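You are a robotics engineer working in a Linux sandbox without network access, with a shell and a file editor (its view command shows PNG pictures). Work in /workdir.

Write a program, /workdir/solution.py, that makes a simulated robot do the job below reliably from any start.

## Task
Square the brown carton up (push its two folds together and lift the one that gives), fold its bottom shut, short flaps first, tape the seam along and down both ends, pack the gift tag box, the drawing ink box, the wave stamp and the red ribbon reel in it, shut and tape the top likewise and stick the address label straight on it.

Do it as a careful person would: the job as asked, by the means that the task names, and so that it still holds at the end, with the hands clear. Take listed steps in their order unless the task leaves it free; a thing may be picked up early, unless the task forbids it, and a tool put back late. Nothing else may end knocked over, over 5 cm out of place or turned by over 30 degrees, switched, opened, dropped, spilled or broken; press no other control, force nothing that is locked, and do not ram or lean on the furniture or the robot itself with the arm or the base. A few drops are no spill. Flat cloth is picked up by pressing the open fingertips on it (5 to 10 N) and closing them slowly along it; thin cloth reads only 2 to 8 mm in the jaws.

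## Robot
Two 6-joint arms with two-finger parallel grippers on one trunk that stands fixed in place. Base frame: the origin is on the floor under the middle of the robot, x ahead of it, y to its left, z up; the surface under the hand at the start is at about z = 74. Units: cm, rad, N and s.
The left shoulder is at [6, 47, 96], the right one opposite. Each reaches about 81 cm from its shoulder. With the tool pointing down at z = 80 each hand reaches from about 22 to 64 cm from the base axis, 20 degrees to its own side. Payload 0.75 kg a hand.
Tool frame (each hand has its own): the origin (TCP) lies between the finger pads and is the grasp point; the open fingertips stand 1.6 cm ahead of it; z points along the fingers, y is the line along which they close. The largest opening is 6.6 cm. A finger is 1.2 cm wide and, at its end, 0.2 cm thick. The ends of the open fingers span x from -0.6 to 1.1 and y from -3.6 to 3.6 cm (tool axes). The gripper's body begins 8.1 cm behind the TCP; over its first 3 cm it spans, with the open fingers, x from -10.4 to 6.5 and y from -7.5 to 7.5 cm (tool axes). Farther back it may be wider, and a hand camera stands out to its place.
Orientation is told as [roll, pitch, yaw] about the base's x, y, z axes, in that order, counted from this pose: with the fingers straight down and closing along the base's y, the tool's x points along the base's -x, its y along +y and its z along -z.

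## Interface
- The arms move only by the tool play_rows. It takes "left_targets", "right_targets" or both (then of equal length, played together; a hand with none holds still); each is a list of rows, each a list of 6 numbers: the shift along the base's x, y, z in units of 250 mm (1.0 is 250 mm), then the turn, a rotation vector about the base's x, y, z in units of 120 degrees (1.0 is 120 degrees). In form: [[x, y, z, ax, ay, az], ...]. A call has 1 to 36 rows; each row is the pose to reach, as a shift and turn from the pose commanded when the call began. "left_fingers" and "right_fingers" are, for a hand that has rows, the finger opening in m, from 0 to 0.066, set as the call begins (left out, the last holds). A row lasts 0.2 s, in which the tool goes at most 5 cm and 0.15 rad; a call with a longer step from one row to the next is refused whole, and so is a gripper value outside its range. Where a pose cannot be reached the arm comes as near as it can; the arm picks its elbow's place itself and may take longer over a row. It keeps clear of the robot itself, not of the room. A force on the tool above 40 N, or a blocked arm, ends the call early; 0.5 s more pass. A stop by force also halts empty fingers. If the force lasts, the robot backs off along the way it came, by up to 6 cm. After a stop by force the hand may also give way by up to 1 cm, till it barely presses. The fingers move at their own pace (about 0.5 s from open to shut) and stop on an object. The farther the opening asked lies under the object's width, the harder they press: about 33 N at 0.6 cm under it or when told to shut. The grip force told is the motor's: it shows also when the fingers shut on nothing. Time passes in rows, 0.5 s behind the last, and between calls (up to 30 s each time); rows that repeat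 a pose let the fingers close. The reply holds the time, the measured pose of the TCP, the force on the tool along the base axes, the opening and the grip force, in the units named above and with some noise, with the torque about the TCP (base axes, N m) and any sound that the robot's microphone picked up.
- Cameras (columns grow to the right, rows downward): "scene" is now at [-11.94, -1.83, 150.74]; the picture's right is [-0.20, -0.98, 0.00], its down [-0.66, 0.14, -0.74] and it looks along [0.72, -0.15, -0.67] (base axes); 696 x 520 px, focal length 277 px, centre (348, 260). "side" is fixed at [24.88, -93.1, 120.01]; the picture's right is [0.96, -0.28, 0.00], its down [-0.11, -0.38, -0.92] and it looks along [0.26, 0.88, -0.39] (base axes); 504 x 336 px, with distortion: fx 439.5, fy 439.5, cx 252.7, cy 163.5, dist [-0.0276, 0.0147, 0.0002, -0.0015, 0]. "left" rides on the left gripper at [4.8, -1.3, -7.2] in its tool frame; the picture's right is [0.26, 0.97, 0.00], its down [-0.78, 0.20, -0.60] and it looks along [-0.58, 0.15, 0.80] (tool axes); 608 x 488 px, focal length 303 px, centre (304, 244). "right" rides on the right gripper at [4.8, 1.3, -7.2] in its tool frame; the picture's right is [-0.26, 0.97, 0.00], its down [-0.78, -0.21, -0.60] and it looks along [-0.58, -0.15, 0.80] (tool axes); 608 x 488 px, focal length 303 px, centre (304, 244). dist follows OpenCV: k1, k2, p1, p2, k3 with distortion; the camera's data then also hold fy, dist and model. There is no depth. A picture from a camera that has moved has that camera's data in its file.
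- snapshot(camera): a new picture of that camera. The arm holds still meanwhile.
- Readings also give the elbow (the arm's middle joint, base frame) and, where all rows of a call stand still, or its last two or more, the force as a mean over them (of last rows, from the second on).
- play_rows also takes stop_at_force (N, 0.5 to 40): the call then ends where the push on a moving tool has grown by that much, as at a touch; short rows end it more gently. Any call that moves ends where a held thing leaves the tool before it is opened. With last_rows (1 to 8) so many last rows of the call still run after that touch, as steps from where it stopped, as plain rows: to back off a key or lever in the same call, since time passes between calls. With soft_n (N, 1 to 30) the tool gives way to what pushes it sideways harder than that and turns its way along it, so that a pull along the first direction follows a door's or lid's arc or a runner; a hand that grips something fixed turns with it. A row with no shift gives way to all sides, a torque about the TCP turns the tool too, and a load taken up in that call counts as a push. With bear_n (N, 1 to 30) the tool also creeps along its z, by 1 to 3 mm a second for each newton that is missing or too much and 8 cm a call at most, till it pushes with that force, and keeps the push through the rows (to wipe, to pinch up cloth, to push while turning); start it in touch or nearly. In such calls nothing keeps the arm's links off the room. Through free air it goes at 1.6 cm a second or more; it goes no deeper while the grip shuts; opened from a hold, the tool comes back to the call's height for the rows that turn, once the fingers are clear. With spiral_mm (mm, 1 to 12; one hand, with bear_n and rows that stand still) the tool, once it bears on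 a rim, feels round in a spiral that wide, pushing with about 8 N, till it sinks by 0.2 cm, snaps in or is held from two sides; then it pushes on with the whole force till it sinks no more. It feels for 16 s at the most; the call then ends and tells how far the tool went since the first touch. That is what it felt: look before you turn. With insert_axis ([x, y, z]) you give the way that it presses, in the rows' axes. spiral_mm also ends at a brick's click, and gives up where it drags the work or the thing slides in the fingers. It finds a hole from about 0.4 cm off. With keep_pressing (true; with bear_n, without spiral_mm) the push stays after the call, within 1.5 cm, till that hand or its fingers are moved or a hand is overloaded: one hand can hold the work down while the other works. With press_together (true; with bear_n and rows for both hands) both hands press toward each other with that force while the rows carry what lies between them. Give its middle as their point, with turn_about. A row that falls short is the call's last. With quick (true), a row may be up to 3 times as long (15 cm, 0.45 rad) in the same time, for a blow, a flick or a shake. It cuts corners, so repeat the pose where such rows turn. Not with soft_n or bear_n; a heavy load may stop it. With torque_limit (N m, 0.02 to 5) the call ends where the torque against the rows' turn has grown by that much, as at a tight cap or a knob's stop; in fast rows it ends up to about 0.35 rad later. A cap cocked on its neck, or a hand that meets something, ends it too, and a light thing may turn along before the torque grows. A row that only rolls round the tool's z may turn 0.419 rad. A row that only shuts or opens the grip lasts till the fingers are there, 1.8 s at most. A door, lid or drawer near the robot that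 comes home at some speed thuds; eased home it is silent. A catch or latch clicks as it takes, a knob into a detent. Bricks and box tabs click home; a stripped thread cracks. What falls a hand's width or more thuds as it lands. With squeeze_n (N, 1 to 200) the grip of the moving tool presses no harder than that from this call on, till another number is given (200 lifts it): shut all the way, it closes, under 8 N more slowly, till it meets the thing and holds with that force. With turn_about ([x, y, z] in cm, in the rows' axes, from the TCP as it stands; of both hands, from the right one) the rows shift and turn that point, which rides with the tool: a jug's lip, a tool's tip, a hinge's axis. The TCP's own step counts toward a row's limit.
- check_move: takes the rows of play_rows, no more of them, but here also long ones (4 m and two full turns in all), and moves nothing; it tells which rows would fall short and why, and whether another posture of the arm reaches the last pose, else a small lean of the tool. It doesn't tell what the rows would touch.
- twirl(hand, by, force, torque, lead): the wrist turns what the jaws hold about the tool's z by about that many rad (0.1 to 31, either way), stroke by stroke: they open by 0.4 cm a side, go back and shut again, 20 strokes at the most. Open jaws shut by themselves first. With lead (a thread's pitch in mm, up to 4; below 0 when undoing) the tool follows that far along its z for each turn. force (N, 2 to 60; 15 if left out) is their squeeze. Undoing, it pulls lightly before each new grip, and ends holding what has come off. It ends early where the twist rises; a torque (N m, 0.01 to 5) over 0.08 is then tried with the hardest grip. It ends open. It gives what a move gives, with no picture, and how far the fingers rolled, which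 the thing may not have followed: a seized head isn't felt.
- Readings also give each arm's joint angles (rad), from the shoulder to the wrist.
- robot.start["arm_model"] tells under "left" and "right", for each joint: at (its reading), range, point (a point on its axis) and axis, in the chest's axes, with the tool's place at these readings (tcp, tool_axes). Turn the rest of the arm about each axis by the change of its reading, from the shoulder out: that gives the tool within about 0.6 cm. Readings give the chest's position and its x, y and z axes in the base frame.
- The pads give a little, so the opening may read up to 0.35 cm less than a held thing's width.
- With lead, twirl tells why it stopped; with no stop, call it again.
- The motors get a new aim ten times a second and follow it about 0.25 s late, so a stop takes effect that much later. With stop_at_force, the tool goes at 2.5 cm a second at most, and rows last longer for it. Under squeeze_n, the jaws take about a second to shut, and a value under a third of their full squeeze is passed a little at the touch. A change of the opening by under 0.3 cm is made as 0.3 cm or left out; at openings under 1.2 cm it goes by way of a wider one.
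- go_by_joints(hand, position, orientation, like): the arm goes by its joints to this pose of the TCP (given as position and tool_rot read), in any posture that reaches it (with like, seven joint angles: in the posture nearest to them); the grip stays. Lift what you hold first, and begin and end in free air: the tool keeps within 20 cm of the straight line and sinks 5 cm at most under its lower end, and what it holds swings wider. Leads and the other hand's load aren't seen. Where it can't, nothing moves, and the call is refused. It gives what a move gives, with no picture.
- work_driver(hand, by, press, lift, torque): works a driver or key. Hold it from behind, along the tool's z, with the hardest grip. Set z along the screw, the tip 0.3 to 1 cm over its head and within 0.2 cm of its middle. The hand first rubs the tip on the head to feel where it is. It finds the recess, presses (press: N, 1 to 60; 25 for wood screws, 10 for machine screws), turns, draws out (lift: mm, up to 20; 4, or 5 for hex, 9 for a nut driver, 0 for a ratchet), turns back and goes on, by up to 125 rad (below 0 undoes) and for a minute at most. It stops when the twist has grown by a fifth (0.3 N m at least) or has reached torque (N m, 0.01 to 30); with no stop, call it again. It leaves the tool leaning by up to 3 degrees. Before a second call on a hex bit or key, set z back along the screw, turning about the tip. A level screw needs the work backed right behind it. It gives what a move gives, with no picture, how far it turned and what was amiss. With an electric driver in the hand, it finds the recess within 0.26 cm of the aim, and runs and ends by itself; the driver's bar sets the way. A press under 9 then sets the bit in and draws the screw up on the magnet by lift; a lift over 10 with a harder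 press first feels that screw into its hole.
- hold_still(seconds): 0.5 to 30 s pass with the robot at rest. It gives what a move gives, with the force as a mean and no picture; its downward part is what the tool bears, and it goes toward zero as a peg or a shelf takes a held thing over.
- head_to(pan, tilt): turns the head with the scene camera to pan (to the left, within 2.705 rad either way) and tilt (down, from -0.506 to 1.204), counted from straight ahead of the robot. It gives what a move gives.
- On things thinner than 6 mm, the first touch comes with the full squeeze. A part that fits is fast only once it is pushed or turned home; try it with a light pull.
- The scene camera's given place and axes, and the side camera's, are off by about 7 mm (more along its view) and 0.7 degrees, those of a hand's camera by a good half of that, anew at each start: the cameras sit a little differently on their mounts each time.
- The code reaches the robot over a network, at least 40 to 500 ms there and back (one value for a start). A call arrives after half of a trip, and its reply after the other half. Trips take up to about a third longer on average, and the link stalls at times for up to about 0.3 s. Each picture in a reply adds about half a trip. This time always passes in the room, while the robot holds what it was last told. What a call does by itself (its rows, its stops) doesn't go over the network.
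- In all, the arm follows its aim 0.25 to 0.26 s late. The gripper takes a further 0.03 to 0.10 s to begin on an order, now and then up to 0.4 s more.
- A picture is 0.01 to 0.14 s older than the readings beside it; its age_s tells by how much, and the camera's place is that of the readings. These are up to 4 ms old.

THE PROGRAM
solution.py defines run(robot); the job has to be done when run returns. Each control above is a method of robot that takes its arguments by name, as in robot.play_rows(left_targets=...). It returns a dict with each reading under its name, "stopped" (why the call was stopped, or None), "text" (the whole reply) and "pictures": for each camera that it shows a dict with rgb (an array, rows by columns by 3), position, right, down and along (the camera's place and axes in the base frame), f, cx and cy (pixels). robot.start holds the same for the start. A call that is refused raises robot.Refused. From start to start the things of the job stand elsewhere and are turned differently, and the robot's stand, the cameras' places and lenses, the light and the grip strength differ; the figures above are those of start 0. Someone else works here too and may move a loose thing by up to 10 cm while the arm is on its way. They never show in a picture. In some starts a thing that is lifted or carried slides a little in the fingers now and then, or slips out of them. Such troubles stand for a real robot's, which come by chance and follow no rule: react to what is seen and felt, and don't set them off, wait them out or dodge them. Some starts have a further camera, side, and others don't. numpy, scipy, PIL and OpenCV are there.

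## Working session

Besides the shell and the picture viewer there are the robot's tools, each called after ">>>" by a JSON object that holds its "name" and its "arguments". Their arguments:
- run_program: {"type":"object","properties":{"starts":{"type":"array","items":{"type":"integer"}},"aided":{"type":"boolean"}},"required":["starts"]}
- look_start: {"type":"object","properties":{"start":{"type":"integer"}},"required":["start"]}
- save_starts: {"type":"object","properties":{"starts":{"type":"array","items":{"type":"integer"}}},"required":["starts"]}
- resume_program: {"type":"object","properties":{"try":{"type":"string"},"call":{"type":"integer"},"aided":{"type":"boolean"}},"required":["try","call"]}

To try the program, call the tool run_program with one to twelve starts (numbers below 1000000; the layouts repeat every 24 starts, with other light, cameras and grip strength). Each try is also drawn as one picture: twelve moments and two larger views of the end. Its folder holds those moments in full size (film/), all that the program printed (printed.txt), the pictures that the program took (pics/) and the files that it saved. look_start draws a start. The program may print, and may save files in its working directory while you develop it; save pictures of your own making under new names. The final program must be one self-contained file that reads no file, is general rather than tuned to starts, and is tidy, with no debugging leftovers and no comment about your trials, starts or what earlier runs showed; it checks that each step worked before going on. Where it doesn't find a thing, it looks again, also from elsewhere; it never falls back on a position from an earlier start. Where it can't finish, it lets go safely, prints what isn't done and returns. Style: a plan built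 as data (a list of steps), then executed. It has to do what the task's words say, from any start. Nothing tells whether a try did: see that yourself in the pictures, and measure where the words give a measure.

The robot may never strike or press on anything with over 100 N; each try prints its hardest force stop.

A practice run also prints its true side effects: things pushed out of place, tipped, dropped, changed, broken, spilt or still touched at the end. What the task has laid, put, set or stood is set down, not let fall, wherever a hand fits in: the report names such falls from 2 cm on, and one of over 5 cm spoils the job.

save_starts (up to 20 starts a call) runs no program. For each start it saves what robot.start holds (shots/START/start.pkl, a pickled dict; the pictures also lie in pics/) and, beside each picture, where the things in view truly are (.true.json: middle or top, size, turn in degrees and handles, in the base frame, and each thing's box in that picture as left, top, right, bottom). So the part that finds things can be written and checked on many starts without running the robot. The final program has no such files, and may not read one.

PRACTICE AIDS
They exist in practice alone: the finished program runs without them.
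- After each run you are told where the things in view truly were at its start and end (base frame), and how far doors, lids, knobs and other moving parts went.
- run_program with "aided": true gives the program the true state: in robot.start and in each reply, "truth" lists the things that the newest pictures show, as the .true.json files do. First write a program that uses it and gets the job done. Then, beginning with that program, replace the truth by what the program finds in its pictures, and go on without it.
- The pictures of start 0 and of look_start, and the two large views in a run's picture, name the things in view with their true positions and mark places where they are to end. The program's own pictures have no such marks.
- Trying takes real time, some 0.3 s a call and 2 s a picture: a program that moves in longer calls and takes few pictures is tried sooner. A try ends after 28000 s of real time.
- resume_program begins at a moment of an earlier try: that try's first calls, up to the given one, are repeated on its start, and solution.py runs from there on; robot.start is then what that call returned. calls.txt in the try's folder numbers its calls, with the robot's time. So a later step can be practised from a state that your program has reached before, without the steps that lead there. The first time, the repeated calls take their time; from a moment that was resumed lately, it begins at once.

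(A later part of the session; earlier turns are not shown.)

View /workdir/tmp/m.png

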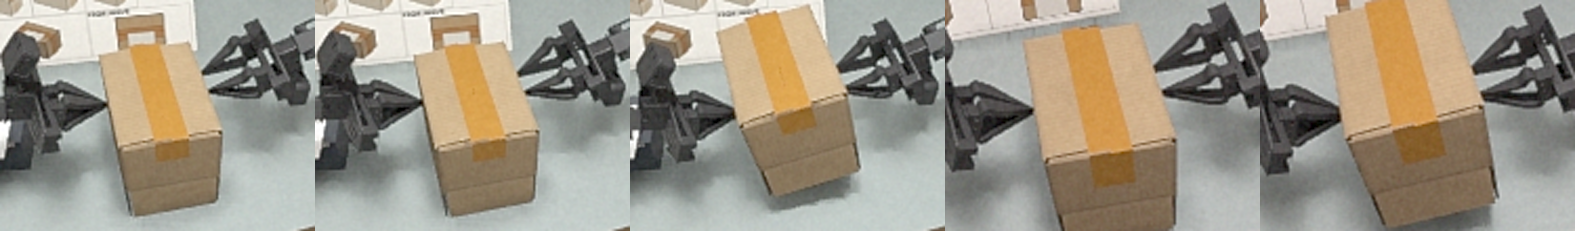

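```bash
cd /workdir && wc -l src/*.py && cat b.sh && cat src/z_plan.py
```

```text
   131 src/a_geometry.py
   348 src/b_arms.py
   287 src/c_vision.py
   105 src/d_things.py
   181 src/e_job.py
   371 src/f_handling.py
   487 src/g_carton.py
   489 src/h_tape.py
    99 src/z_plan.py
  2498 total
#!/bin/bash
# b.sh            final build;   b.sh 'python config'   dev build
cd /workdir
cat src/*.py > solution.py
if [ $# -gt 0 ]; then cat dev/harness.py >> solution.py; for a in "$@"; do if [ -f "$a" ]; then cat "$a" >> solution.py; else echo "$a" >> solution.py; fi; done; fi
python3 -c "exec(compile(open('/workdir/solution.py').read(),'solution.py','exec'))" && wc -l solution.py


# ---------------------------------------------------------------- the plan

ATTEMPTS = 4
PLAN = [
    ('find the things and calibrate the arms', calibrate),
    ('move the tape gun aside', park_gun),
    ('move the near goods aside', move_aside, ('right',)),
    ('lay the flat carton out', lay_out_carton),
    ('move the other goods aside', move_aside, HANDS),
    ('square the carton up', square_carton),
    ('stand it on its top flaps', stand_up),
    ('fold the short bottom flaps', fold_short_flaps),
    ('fold the near long bottom flap', fold_long_flap, 1, (1.8, 2.7, 3.2, 3.5)),
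    ('fold the far long bottom flap', fold_long_flap, 0, (3.5,) * 4),
    ('tape the bottom', tape_seam),
    ('lay the tape gun aside', park_gun),
    ('check the bottom tape', check_tape, park_gun),
    ('turn the carton over', turn_over),
    ('spread its long flaps', spread_flaps),
    ('pack the gift tag box', pack, 'gift tag box', 4.7, 2.8, 25, 2),
    ('pack the drawing ink box', pack, 'drawing ink box', 0, -3.7, 0, 0),
    ('pack the wave stamp', pack, 'wave stamp', -4, 2.8, -22, 0),
    ('pack the red ribbon reel', pack, 'red ribbon reel', 0, 3.2, 0, 0),
    ('turn its ends to the hands', turn_round),
    ('fold the short top flaps', fold_short_flaps),
    ('fold the near long top flap', fold_long_flap, 1, (1.8, 2.7, 3.2, 3.5)),
    ('fold the far long top flap', fold_long_flap, 0, (3.5,) * 4),
    ('tape the top', tape_seam),
    ('put the tape gun back', return_gun),
    ('check the top tape', check_tape, return_gun),
    ('slide the carton away from the label feeder', drag_box, -16, -29),
    ('take the address label', take_label),
    ('lay the label on the top', lay_label),
    ('press the label down', press_label),
    ('check the label with the hands clear', check_label),
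]


def note_loss(job, hand):
    """What a hand held has slipped out: it is to be looked for."""
    arm = job.arms[hand]
    if job.held[hand]:
        job.held[hand][0].place = None
    else:
        job.gun = vec(*(arm.pose[0] - gun_axes(job) @ job.gun_hold[0])[:2], heading_of(gun_axes(job)[:, 0]))
    arm.load = job.held[hand] = None


def recover(job):
    """Let go of the carton, bring both hands into free air and set down the goods that they hold."""
    for arm in job.arms.values():
        arm.trim = arm.bearing = NONE
    job.stay(HANDS, 4, push=dict.fromkeys(HANDS, NONE))
    for hand, arm in job.arms.items():
        if arm.load is not None and arm.width < 1.2:
            note_loss(job, hand)
        if arm.load is None and arm.width > 0.1 and arm.squeeze > 4:
            job.grip(hand, arm.width + 1.5)
        if arm.load is None and arm.goal[0][2] < job.floor:
            job.shift(hand, UP * 2 - arm.goal[1][:, 2] * 2, speed=6)
    job.lift(HANDS, job.floor + 2)
    job.take_stock()
    for hand in HANDS:
        if job.held[hand]:
            set_down(job, hand)


def leave_off(job):
    if job.right.load is not None:
        return_gun(job)
    job.park()


def attempt(job, what, act, *arguments):
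    try:
        act(job, *arguments)
        return True
    except Exception as trouble:
        print(f'Trouble in "{what}": {trouble}')
        return False


def execute(job, plan):
    for number, step in enumerate(plan):
        for _ in range(ATTEMPTS):
            if attempt(job, *step):
                break
            any(attempt(job, 'recover', recover) for _ in range(ATTEMPTS))
        else:
            attempt(job, 'leave off', leave_off)
            print('Not done:', '; '.join(what for what, *_ in plan[number:]))
            return
    print('All steps are done.')


def run(robot):
    execute(Job(robot), PLAN)
```

```bash
cd /workdir && cat src/h_tape.py
```

```text
# ---------------------------------------------------------------- taping

ROLLER = vec(23.5, -3.2, 0)
ROLL, TAPE_WIDTH = vec(12.45, 2.7, 0), 4.8
# The roller's way, counted from the middle of the carton's top: (along, up, lean of the gun, push along, push up).
TO_FAR_END = [(15, -3, 4, 0, 0), (14.5, -6, 0, 0, 0)]
UP_FAR_END = [(11.6, -6, 0, -6, 0), (11.6, -4, 3, -6, 0), (11.6, -2, 6, -6, 0)]
OVER_FAR_EDGE = [(11.6, 0, 9, -5, 0), (11.7, 2, 12, 0, 0), (8.8, 2, 17, 0, 0)]
ONTO_TOP = [(8.4, 1.3, 18, 0, -6), (7, 1.3, 21, 0, -9), (5.3, 1.3, 24, 0, -9)]
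ALONG_TOP = [(2, 1.3, 30, 0, -9), (-1.5, 1.3, 36, 0, -9), (-5, 1.3, 42, 0, -9), (-7.5, 1.3, 45, 0, -9)]
OVER_NEAR_EDGE = [(-9, 1.3, 47, 0, -9), (-10.3, 1.3, 48, 0, -9), (-12.8, 0.8, 51, 0, 0), (-12.9, -1.5, 54, 0, 0)]
DOWN_NEAR_END = [(-11.6, -1.7, 56, 5.5, 0), (-11.6, -3.1, 59, 5.5, 0), (-11.6, -4.5, 61, 5.5, 0), (-11.6, -5.8, 61, 5.5, 0)]
CUT = [(-11.6, -5.8, 46, 4, 0), (-11.6, -5.8, 36, 4, 0), (-11.8, -5.8, 30, 4, 0), (-12, -5.8, 24, 5, 0)]
TOP_SPOTS, NEAR_END_SPOTS = [(along, 0) for along in np.linspace(-9, 8, 10)], [(-10.35, -1.7), (-10.35, -3.2)]


def roller_at(box, along, up):
    return box.top + box.along * along + UP * up


def gun_at(job, along, up, lean, across=0.0):
    """The tool pose that puts the gun's roller there."""
    box = job.box
    x, y = box.along * sind(lean) - UP * cosd(lean), box.along * cosd(lean) + UP * sind(lean)
    axes = np.column_stack([x, y, np.cross(x, y)])
    return roller_at(box, along, up) + box.across * across + axes @ (job.gun_hold[0] - ROLLER), axes @ job.gun_hold[1]


def gun_axes(job):
    return job.right.pose[1] @ job.gun_hold[1].T


def on_gun(job, points):
    """Where points of the held gun are."""
    return job.right.pose[0] + (points - job.gun_hold[0]) @ gun_axes(job).T


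def sight_gun(job, shift_spread, bank_spread):
    """See how far the hand is off to the side and how far the gun has turned in it; returns how many of its parts were seen."""
    picture, axes = job.look(), gun_axes(job)
    view = (picture.eye - on_gun(job, ROLL)) @ axes
    facing = [level(heading_of(view) + turn) for turn in range(-60, 61, 15)]
    parts = [('tape', TAPE_WIDTH, [ROLL + way * 5.3 for way in facing])]
    if abs(view[0]) < 1.8 * abs(view[1]):
        parts += [('tape', TAPE_WIDTH, [ROLLER + way * 1.2 for way in facing]),
                  ('blue', 2.8 + 2.1 * abs(view[2] / view[1]), [vec(x, 0, 0) for x in np.arange(-4.5, 2)])]
    rows = []
    for paint, width, points in parts:
        seen = [(point[0], offset) for point in points
                if (offset := band_offset(picture, paint, on_gun(job, point), axes[:, 2], width)) is not None and abs(offset) < 5 * shift_spread]
        if seen:
            x, offset = np.median(seen, 0)
            rows.append((1, math.radians(x - job.gun_hold[0][0]), offset))
            log('    part', paint, x, len(seen), offset)
    table = np.array(rows + [(0.3 / shift_spread, 0, 0), (0, 0.3 / bank_spread, 0)])
    shift, bank = np.linalg.lstsq(table[:, :2], table[:, 2], rcond=None)[0]
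    job.right.seen_off(axes[:, 2] * shift)
    job.gun_hold = job.gun_hold[0], rot_y(math.radians(bank)) @ job.gun_hold[1]
    tg(shift, bank)
    return len(rows)


def roll_tape(job, stages, feel=False):
    """Lead the roller along its way, in the middle by sight; returns how far off it ends.
    feel: the card is taken to be where the roller comes to bear."""
    box, arm = job.box, job.right
    for along, up, lean, push_along, push_up in stages:
        job.move({'right': gun_at(job, along, up, lean)}, speed=3.5, spin=0.3, hold=1,
                 push={'right': box.along * push_along + UP * (push_up + GUN_WEIGHT)})
        log('stage', along, up, lean, 'w', arm.width, len(job.heard))
        sight_gun(job, 0.3, 1.5)
        off = on_gun(job, ROLLER) - roller_at(box, along, up)
        for way, push in ((box.across, 0), (box.along, push_along), (UP, push_up)):
            if not push:
                arm.trim = arm.trim - way * 0.6 * np.clip(off @ way, -1, 1)
            elif feel:
                arm.seen_off(-way * 0.7 * np.clip(off @ way, -1.2, 1.2))
    return off


def hold_flaps(job):
    """Press both long flaps down with the open left hand."""
    box = job.box
    pose = tip_at(box.top - box.along * 4, aim(box.heading - 28, 45))
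    job.travel({'left': [shifted(pose, UP * 7), pose]}, job.floor, {'left': WIDEST})
    job.settle('left')
    job.move({'left': shifted(pose, UP * 1.5)}, speed=5)
    if job.press({'left': pose}, 11)['left'] > 1.6:
        raise Trouble('the flaps do not lie flat')
    box.folds[:] = 90
    find_box(job, park=())


def hold_at(job, along, across):
    """Shift the left hand to press elsewhere on the top."""
    box = job.box
    pose = tip_at(box.top + box.along * along + box.across * across, aim(box.heading - 65, 55))
    job.shift('left', UP * 2.5, speed=8, push={'left': NONE})
    job.move({'left': shifted(pose, UP * 2.5)}, fingers={'left': 0})
    job.settle('left')
    job.press({'left': pose}, 13)


def start_tape(job):
    """Set the tape's end on the far end wall and roll up it; the roll is heard paying out once the tape has stuck."""
    arm = job.right
    for spread in ((1.5, 5), (0.5, 2)):
        job.move({'right': gun_at(job, 15, 2, 12)}, speed=10)
        job.settle('right')
        if sight_gun(job, *spread) < 2:
            raise Trouble('the tape gun is not to be seen in the hand')
    arm.bearing = (ROLLER - job.gun_hold[0]) @ job.gun_hold[1]
    for _ in range(4):
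        roll_tape(job, TO_FAR_END)
        job.heard = []
        roll_tape(job, UP_FAR_END)
        if 'rip' in job.heard:
            return
        arm.seen_off(job.box.along * 1.3)
    raise Trouble('the tape does not stick')


def cross_far_edge(job):
    """Lift the roller onto the top; higher, if it stays behind the edge."""
    for _ in range(3):
        if roll_tape(job, OVER_FAR_EDGE) @ job.box.along < 1.5:
            return
        job.right.trim = NONE
        job.right.seen_off(-UP)
    raise Trouble('the roller does not come over the edge')


def cut_tape(job):
    """Lean the gun's blade into the tape till it is heard to part."""
    job.heard = []
    roll_tape(job, CUT[:-1])
    if 'snap' not in job.heard:
        roll_tape(job, CUT[-1:])
    job.move({'right': gun_at(job, -16.5, -5, 36)}, speed=5, push={'right': UP * GUN_WEIGHT})
    job.right.bearing = NONE
    job.shift('right', UP * 12, speed=10)


def place_for_taping(job):
    find_box(job)
    if is_placed(job, -9, -29, 4.5):
        return
    if job.right.load is not None:
        park_gun(job)
    if see_long_flap(job, 1) < 65:
        bring_box(job, -9, -29, 1)
    else:
        drag_box(job, -9, -29)


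def tape_seam(job):
    place_for_taping(job)
    take_gun(job)
    stages = TO_FAR_END + UP_FAR_END + OVER_FAR_EDGE + ONTO_TOP + ALONG_TOP + OVER_NEAR_EDGE + DOWN_NEAR_END + CUT
    job.travel({'right': [gun_at(job, 15, 0, 10, -16), gun_at(job, 15, 2, 12)] + [gun_at(job, *stage[:3]) for stage in stages]},
               LOW_FLOOR, push={'right': UP * GUN_WEIGHT})
    hold_flaps(job)
    start_tape(job)
    cross_far_edge(job)
    roll_tape(job, ONTO_TOP, feel=True)
    hold_at(job, 0, 5.2)
    roll_tape(job, ALONG_TOP, feel=True)
    hold_at(job, 2, 0.5)
    job.stay(['left'], 2, push={'left': -job.box.along * 3 - UP * 14})
    roll_tape(job, OVER_NEAR_EDGE)
    roll_tape(job, DOWN_NEAR_END, feel=True)
    cut_tape(job)
    job.stay(['left'], 2, push={'left': NONE})
    job.shift('left', UP * 3, speed=8)
    job.park('left')


def bare_spots(picture, box, spots):
    """Those spots (along, up) of the carton's middle line that are not yellower than the card to both sides."""
    offsets = np.add.outer((-5, 0, 5), np.linspace(-0.7, 0.7, 5))[..., None] * box.across
    blues = [sample(picture.hue[..., 1], picture.project(roller_at(box, *spot) + offsets)).mean(1) for spot in spots]
    log('blues', *[round(100 * (middle - min(left, right))) for left, middle, right in blues])
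    return [spot for spot, (left, middle, right) in zip(spots, blues) if middle > min(left, right) - 0.12]


def check_tape(job, put_away):
    """The tape has to lie along the seam and reach down the near end; if it does not, tape once more."""
    box = find_box(job)
    if len(bare_spots(job.look(), box, TOP_SPOTS + NEAR_END_SPOTS)) > 1:
        tape_seam(job)
        put_away(job)
        raise Trouble('the tape did not cover the seam')


# ---------------------------------------------------------------- turning the carton over

PIVOT = 3.4


def by_sides(pivot, heading, turn=0, clear=0.0):
    """Both hands at the carton's long walls, the right one turned so far about the line between them."""
    leftward, half = level(heading + 90), WIDTH / 2 + BOARD + clear
    askew = np.interp(heading, (-29, -8), (1, 0))
    return {'right': tip_at(pivot - leftward * half, aim(heading + 90, 90, 180 - turn) @ rot_y(math.radians(-17 * cosd(turn)))),
            'left': tip_at(pivot + leftward * half, aim(heading - 81 + 24 * askew, 72 - 16 * askew))}


def squeeze(heading, force):
    return {'right': level(heading + 90) * force, 'left': -level(heading + 90) * force}


def take_sides(job, pivot, onward, width, force):
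    heading = job.box.heading
    job.travel(each_hand([by_sides(pivot + UP * 5, heading, clear=5), by_sides(pivot, heading)] + onward), job.floor, {'left': 0, 'right': width})
    job.move(by_sides(pivot, heading, clear=3), speed=8)
    job.settle(*HANDS)
    job.move(by_sides(pivot, heading, clear=0.3), speed=4)
    job.move(by_sides(pivot, heading), hold=4, push=squeeze(heading, force))
    arms('squeezed')


def leave_sides(job, pivot, turn):
    job.move(by_sides(pivot, job.box.heading, turn, 1), hold=2, push=dict.fromkeys(HANDS, NONE))
    job.move(by_sides(pivot + UP * 3, job.box.heading, turn, 5), speed=8)


def slide_box(job, y, heading):
    """Slide the carton on its flaps between both hands."""
    for _ in range(4):
        box = find_box(job)
        shift, turn = at_height(work_spot(job, y) - box.middle, 0), heading - box.heading
        if norm(shift) < 2.5 and abs(turn) < 7:
            return
        pivot = box.middle - UP * 2
        stages = [(pivot + shift * share, box.heading + turn * share) for share in (1 / 3, 2 / 3, 1)]
        take_sides(job, pivot, [by_sides(*stage) for stage in stages], WIDEST, 4)
        for stage in stages:
            job.move(by_sides(*stage), speed=6, push=squeeze(stage[1], 4))
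        box.middle, box.heading = box.middle + shift, heading
        leave_sides(job, pivot + shift, 0)
    raise Trouble('the carton does not come into place')


def rise_of(job, height):
    """How much higher the carton hangs than it stood, up to about this height."""
    picture, box = job.look(), job.box

    def shape(values):
        return [(paints, part + UP * values[3]) for paints, part in box_shape(box.middle[2])(vec(*values[:3], box.skew, *box.folds))]

    fits = [refine(picture, shape, vec(*box.middle[:2], box.heading, rise), (1, 1, 4, 3)) for rise in np.linspace(0, height, 4)]
    log('risen', *[(round(fit.values[3], 1), round(fit.edges * 100), round(fit.fill * 100)) for fit in fits]); tc()
    return max(fits, key=lambda fit: fit.edges * fit.fill).values[3]


def lift_box(job, height):
    """Take the carton between both hands, near its open end, and lift it; returns the point between the hands."""
    for force in (11, 14, 17):
        slide_box(job, -15, -3)
        box = job.box
        pivot = box.middle - UP * PIVOT
        carry = [by_sides(pivot + UP * height, box.heading, turn) for turn in range(0, 181, 15)]
        take_sides(job, pivot, carry + [by_sides(at_height(pivot, ON_BOTTOM + PIVOT), box.heading, 180)], 4, force)
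        job.move(carry[0], speed=6)
        if rise_of(job, height) > height / 2:
            return pivot + UP * height
        job.move(by_sides(pivot, box.heading), speed=5)
        leave_sides(job, pivot, 0)
    raise Trouble('the carton slips between the hands')


def turn_over(job):
    """Turn the carton between both hands onto its taped bottom; its weight helps."""
    if job.box.middle[2] > ON_BOTTOM + 1:
        high, heading, skew = lift_box(job, 7.3), job.box.heading, job.box.skew
        low = at_height(high, ON_BOTTOM + PIVOT)
        job.move(each_hand([by_sides(high, heading, turn) for turn in range(15, 181, 15)] + [by_sides(low + UP * 3, heading, 180)]), speed=7)
        tc('low', True)
        job.move(by_sides(low - UP * 0.3, heading, 180), speed=4, hold=1)
        job.box, job.floor = Box(at_height(low, ON_BOTTOM), heading, -skew), ON_BOTTOM + 15
        leave_sides(job, low, 180)
    box = find_box(job)
    bottom_up = Box(at_height(box.middle, ON_FLAPS), box.heading, -box.skew, np.full(4, 90.0))
    if len(bare_spots(job.look(), bottom_up, TOP_SPOTS)) < len(TOP_SPOTS) / 3:
        job.box = bottom_up
        raise Trouble('the carton has not turned over')


# ---------------------------------------------------------------- packing

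def spread_flaps(job):
    """Bend the long flaps outward, out of the hand's way."""
    for _ in range(3):
        box = find_box(job)
        if max(box.folds[:2]) < -15:
            return
        outward = {'left': box.across, 'right': -box.across}

        def hands(out, up):
            return {hand: tip_at(box.middle + outward[hand] * ((WIDTH + BOARD) / 2 + out) + UP * (LONG_HINGE + up),
                                 aim(heading_of(-outward[hand]) + 25 * (hand == 'left'), 40)) for hand in HANDS}

        way = [hands(*stage) for stage in ((-2.7, 5.2), (0, 5.2), (2.5, 4.5), (3.7, 3.6), (4.3, 2.9))]
        job.travel(each_hand([hands(-2.7, 10.5)] + way), job.floor, {'left': 0, 'right': 5})
        job.settle(*HANDS)
        job.move(way[0], speed=6)
        job.move(each_hand(way[1:]), speed=4, hold=4, push={hand: outward[hand] * 3 - UP * 2 for hand in HANDS})
        arms('spread'); tc('', True)
        job.move(hands(1, 11), push=dict.fromkeys(HANDS, NONE))
        box.folds[:2] = -28
    raise Trouble('the long flaps do not stay spread')


def lies_inside(job, goods):
    """Look down into the carton for the paint that tells a thing."""
    box = job.box
    job.travel({'right': (box.top + UP * 12, aim(box.heading + 90, -5))}, job.floor, {'right': WIDEST})
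    picture = job.look('right')
    paints = ' '.join(sorted(set(goods.lies[goods.lie][1].split()) - {'card', 'rubber', 'white'}))
    floor = placed(cuboid(np.arange(-9, 9, 0.5), np.arange(-6, 6, 0.5), (goods.size[2],)), vec(*box.middle[:2], box.heading), TABLE + 2 * BOARD)
    log('inside', goods.name, *[(other.name[:4], round(sample(picture.paint(' '.join(sorted(set(other.lies[other.lie][1].split()) - {'card', 'white'}))), picture.project(floor)[None]).sum() / 4, 1)) for other in job.goods], ti(goods.name))
    return sample(picture.paint(paints), picture.project(floor)[None]).sum() / 4 > 1.5


def pack(job, name, along, across, slant, beyond):
    """Set a thing down in the carton.  slant: how far the hand leans toward the end where the thing goes."""
    goods = next(goods for goods in job.goods if goods.name == name)
    box, arm = find_box(job), job.right
    if goods.place is None and lies_inside(job, goods):
        return
    for _ in range(5):
        if pick(job, 'right', goods, tilts=(22,), beyonds=(beyond,)):
            break
        move_one(job, HANDS, [goods])
    else:
        raise Trouble(f'the right hand cannot get at the {goods.name}')
    axes = about(box.across, -slant) @ aim(heading_of(box.across * across), 22)
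    foot = TABLE + 2 * BOARD - (arm.load @ axes[2]).min()

    def pose(share, z):
        return at_height(box.middle, z) + box.along * along * share + box.across * across, axes

    job.travel({'right': [pose(0.7, box.top[2] + 11), pose(1, foot)]}, job.floor)
    job.settle('right')
    check_unmoved(job)
    job.move({'right': pose(0.7, foot + 5)}, speed=8)
    job.settle('right')
    job.move({'right': pose(1, foot + 3.5)}, speed=5)
    check_hold(job, 'right')
    job.lower('right', pose(1, foot - 0.5))
    arms('in', ['right']); job.look('right'); log('   before', ti(goods.name))
    arm.load, job.held['right'] = None, None
    job.grip('right', min(WIDEST, arm.width + 1.2), 3)
    job.move({'right': [pose(1, arm.goal[0][2] + 2), pose(0.7, arm.goal[0][2] + 5), pose(0.7, box.top[2] + 10)]}, speed=8)
    if not lies_inside(job, goods) and search_goods(job, goods):
        raise Trouble(f'the {goods.name} lies beside the carton')


# ---------------------------------------------------------------- the label

LABEL_ASIDE = 2.4


def shut_shape(values):
    """The taped carton.  Parameters: x, y, heading, height of its top."""
    a, b = LENGTH / 2 + BOARD, WIDTH / 2 + BOARD
    return [('card tape', placed(cuboid((-a, a), (-b, b), (-2 * HALF_HEIGHT, 0)), values, values[3]))]


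def sheet_shape(values):
    """The label in the air.  Parameters: the middle of its near edge, then its heading, slope and bank."""
    axes = Rotation.from_euler('ZYX', values[3:], degrees=True).as_matrix()
    return [('white', values[:3] + cuboid((0, 11.4), (-3.8, 3.8), (0,)) @ axes.T)]


def label_over(box, above, ahead):
    return tip_at(box.top + box.across * LABEL_ASIDE + box.along * (ahead - 4.6) + UP * above, aim(box.heading, 70, -90))


def drag_box(job, y, heading):
    """Slide the shut carton with the fingertips of both hands on its top."""
    for _ in range(4):
        box = find_box(job)
        shift, turn = at_height(work_spot(job, y) - box.middle, 0), heading - box.heading
        if norm(shift) < 2.5 and abs(turn) < 8:
            return
        spots = {'left': (-5, 4.5, -60, 45), 'right': (4, -4.5, 45, 25)}
        ways = {hand: [tip_at(box.top + UP * 0.3 + shift * share + yawed(box.heading + turn * share) @ vec(along, across, 0), aim(toward, tilt))
                       for share in np.linspace(0, 1, 5)] for hand, (along, across, toward, tilt) in spots.items()}
        if job.left.posture_for(ways['left'])[0] < 0.05:
            ways = {'right': [tip_at(box.top + UP * 0.3 + shift * share, aim(45, 25)) for share in (0, 1)]}
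        job.travel({hand: [shifted(way[0], UP * 2.5)] + way for hand, way in ways.items()}, job.floor, dict.fromkeys(ways, 0))
        job.settle(*ways)
        drag(job, ways, 7)
        box.middle, box.heading = box.middle + shift, heading
    raise Trouble('the carton does not come into place')


def take_label(job):
    """Pinch the label's free edge and draw it off the feeder."""
    arm = job.left
    seen = find_label(job.look(), job.label, 12)
    job.label = job.label if seen is None else seen
    edge, heading = at_height(job.label, LABEL_HEIGHT) - level(job.label[2]) * 5.7, job.label[2]

    def pose(back, above):
        return edge - level(heading) * (0.4 + back) + UP * (0.5 + above), aim(heading, 70, -90)

    job.travel({'left': [pose(6, 2), pose(0, 0), pose(11, 14), label_over(job.box, 10, 1.5)]}, job.floor, {'left': 3})
    for back, above, slack in ((6, 2, 2.5), (3, 0.6, 1)):
        job.move({'left': pose(back, above)}, speed=6)
        job.settle('left')
        fit = refine(job.look('left'), sheet_shape, vec(*edge, heading, 0, 0), (2, 2, 1, 6, 4, 4), slack=slack, on_dark=True)
        log('label', fit.values - vec(*edge, heading, 0, 0), fit.edges, fit.fill, fit.shown, ti('address label'))
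        if not fit.good:
            raise Trouble('the label is not to be seen from the hand')
        edge, heading = fit.values[:3], fit.values[3]
    job.move({'left': pose(0, 0)}, speed=4)
    job.settle('left', within=0.15)
    for back in (0, 0.4):
        job.move({'left': pose(back, 0)}, speed=4)
        job.grip('left', 0, 5, squeeze_n=200)
        arms('pinch', ['left'])
        if arm.width < 0.25:
            break
        job.grip('left', 3)
    else:
        job.move({'left': pose(6, 2)}, speed=6)
        raise Trouble('more than the label is in the fingers')
    job.move({'left': [pose(3, 0), pose(7, 1), pose(11, 6), pose(11, 14)]}, speed=6)
    job.move({'left': label_over(job.box, 10, 1.5)}, speed=10)
    if find_label(job.look(), job.label, 1) is not None:
        raise Trouble('the label is still on the feeder')


def dab(box, along, across):
    return tip_at(box.top + box.along * along + box.across * across, aim(box.heading + 70, 18))


def lay_label(job):
    """Lower the label, far end first, onto the top as the left camera sees it; the right hand holds it while the left one lets go."""
    box = seen = find_box(job, park=('right',))
    job.move({'left': label_over(box, 10, 1.5)}, speed=10)
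    job.settle('left')
    fit = refine(job.look('left'), shut_shape, vec(*box.middle[:2], box.heading, box.top[2]), (1.5, 1.5, 4, 1), slack=2.5)
    if fit.edges > 0.5:
        seen = Box(vec(*fit.values[:2], fit.values[3] - HALF_HEIGHT), fit.values[2])
    log('over', seen.middle - box.middle, seen.heading - box.heading, fit.edges, ti('address label'))
    job.move({'left': label_over(seen, 7.5, 1.5)}, speed=5)
    job.settle('left')
    job.move({'left': [label_over(seen, *stage) for stage in ((6, 1.5), (4.5, 1), (3, 0.5), (1.5, 0.1), (0.7, 0))]}, speed=4, hold=1)
    spot = dab(box, 2, LABEL_ASIDE)
    job.travel({'right': [shifted(spot, UP * 3), spot]}, job.floor + 3, {'right': 0})
    job.settle('right')
    job.press({'right': spot}, 6)
    job.grip('left', 1.2)
    job.move({'left': [label_over(seen, *stage) for stage in ((1, -2), (1.5, -6), (9, -8))]}, speed=4)
    job.shift('right', UP * 3, speed=6, push={'right': NONE})


def label_on_box(job):
    """How far along and across the top the label lies, and how far it is turned."""
    box = find_box(job)
    place = find_label(job.look(), vec(*box.top[:2], box.heading, box.top[2] + 0.1), 8)
    if place is None:
        raise Trouble('the label is not on the carton')
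    off = at_height(place - np.append(box.top, 0), 0)
    log('on box', off @ box.along, off @ box.across, wrap(place[2] - box.heading, 180), ti('address label'))
    return off @ box.along, off @ box.across, wrap(place[2] - box.heading, 180)


def press_label(job):
    along, across, _ = label_on_box(job)
    spots = [dab(job.box, along + x, across + y) for x, y in ((-1.5, 0), (-4.4, 0), (-4.4, 2.4), (0, 2.4), (4.4, 2.4), (4.4, -2.4), (0, -2.4), (-4.4, -2.4))]
    job.travel({'right': [shifted(spots[0], UP * 3)] + spots}, job.floor, {'right': 0})
    job.settle('right')
    job.press({'right': spots[0]}, 6)
    for spot in spots[1:]:
        job.shift('right', UP * 1.8, speed=6, push={'right': NONE})
        job.move({'right': shifted(spot, UP * 1.8)}, speed=8)
        job.move({'right': spot}, speed=4, hold=2, push={'right': -UP * 6})
    job.shift('right', UP * 3, speed=6, push={'right': NONE})


def check_label(job):
    if abs(label_on_box(job)[2]) > 8:
        raise Trouble('the label does not lie straight')
```

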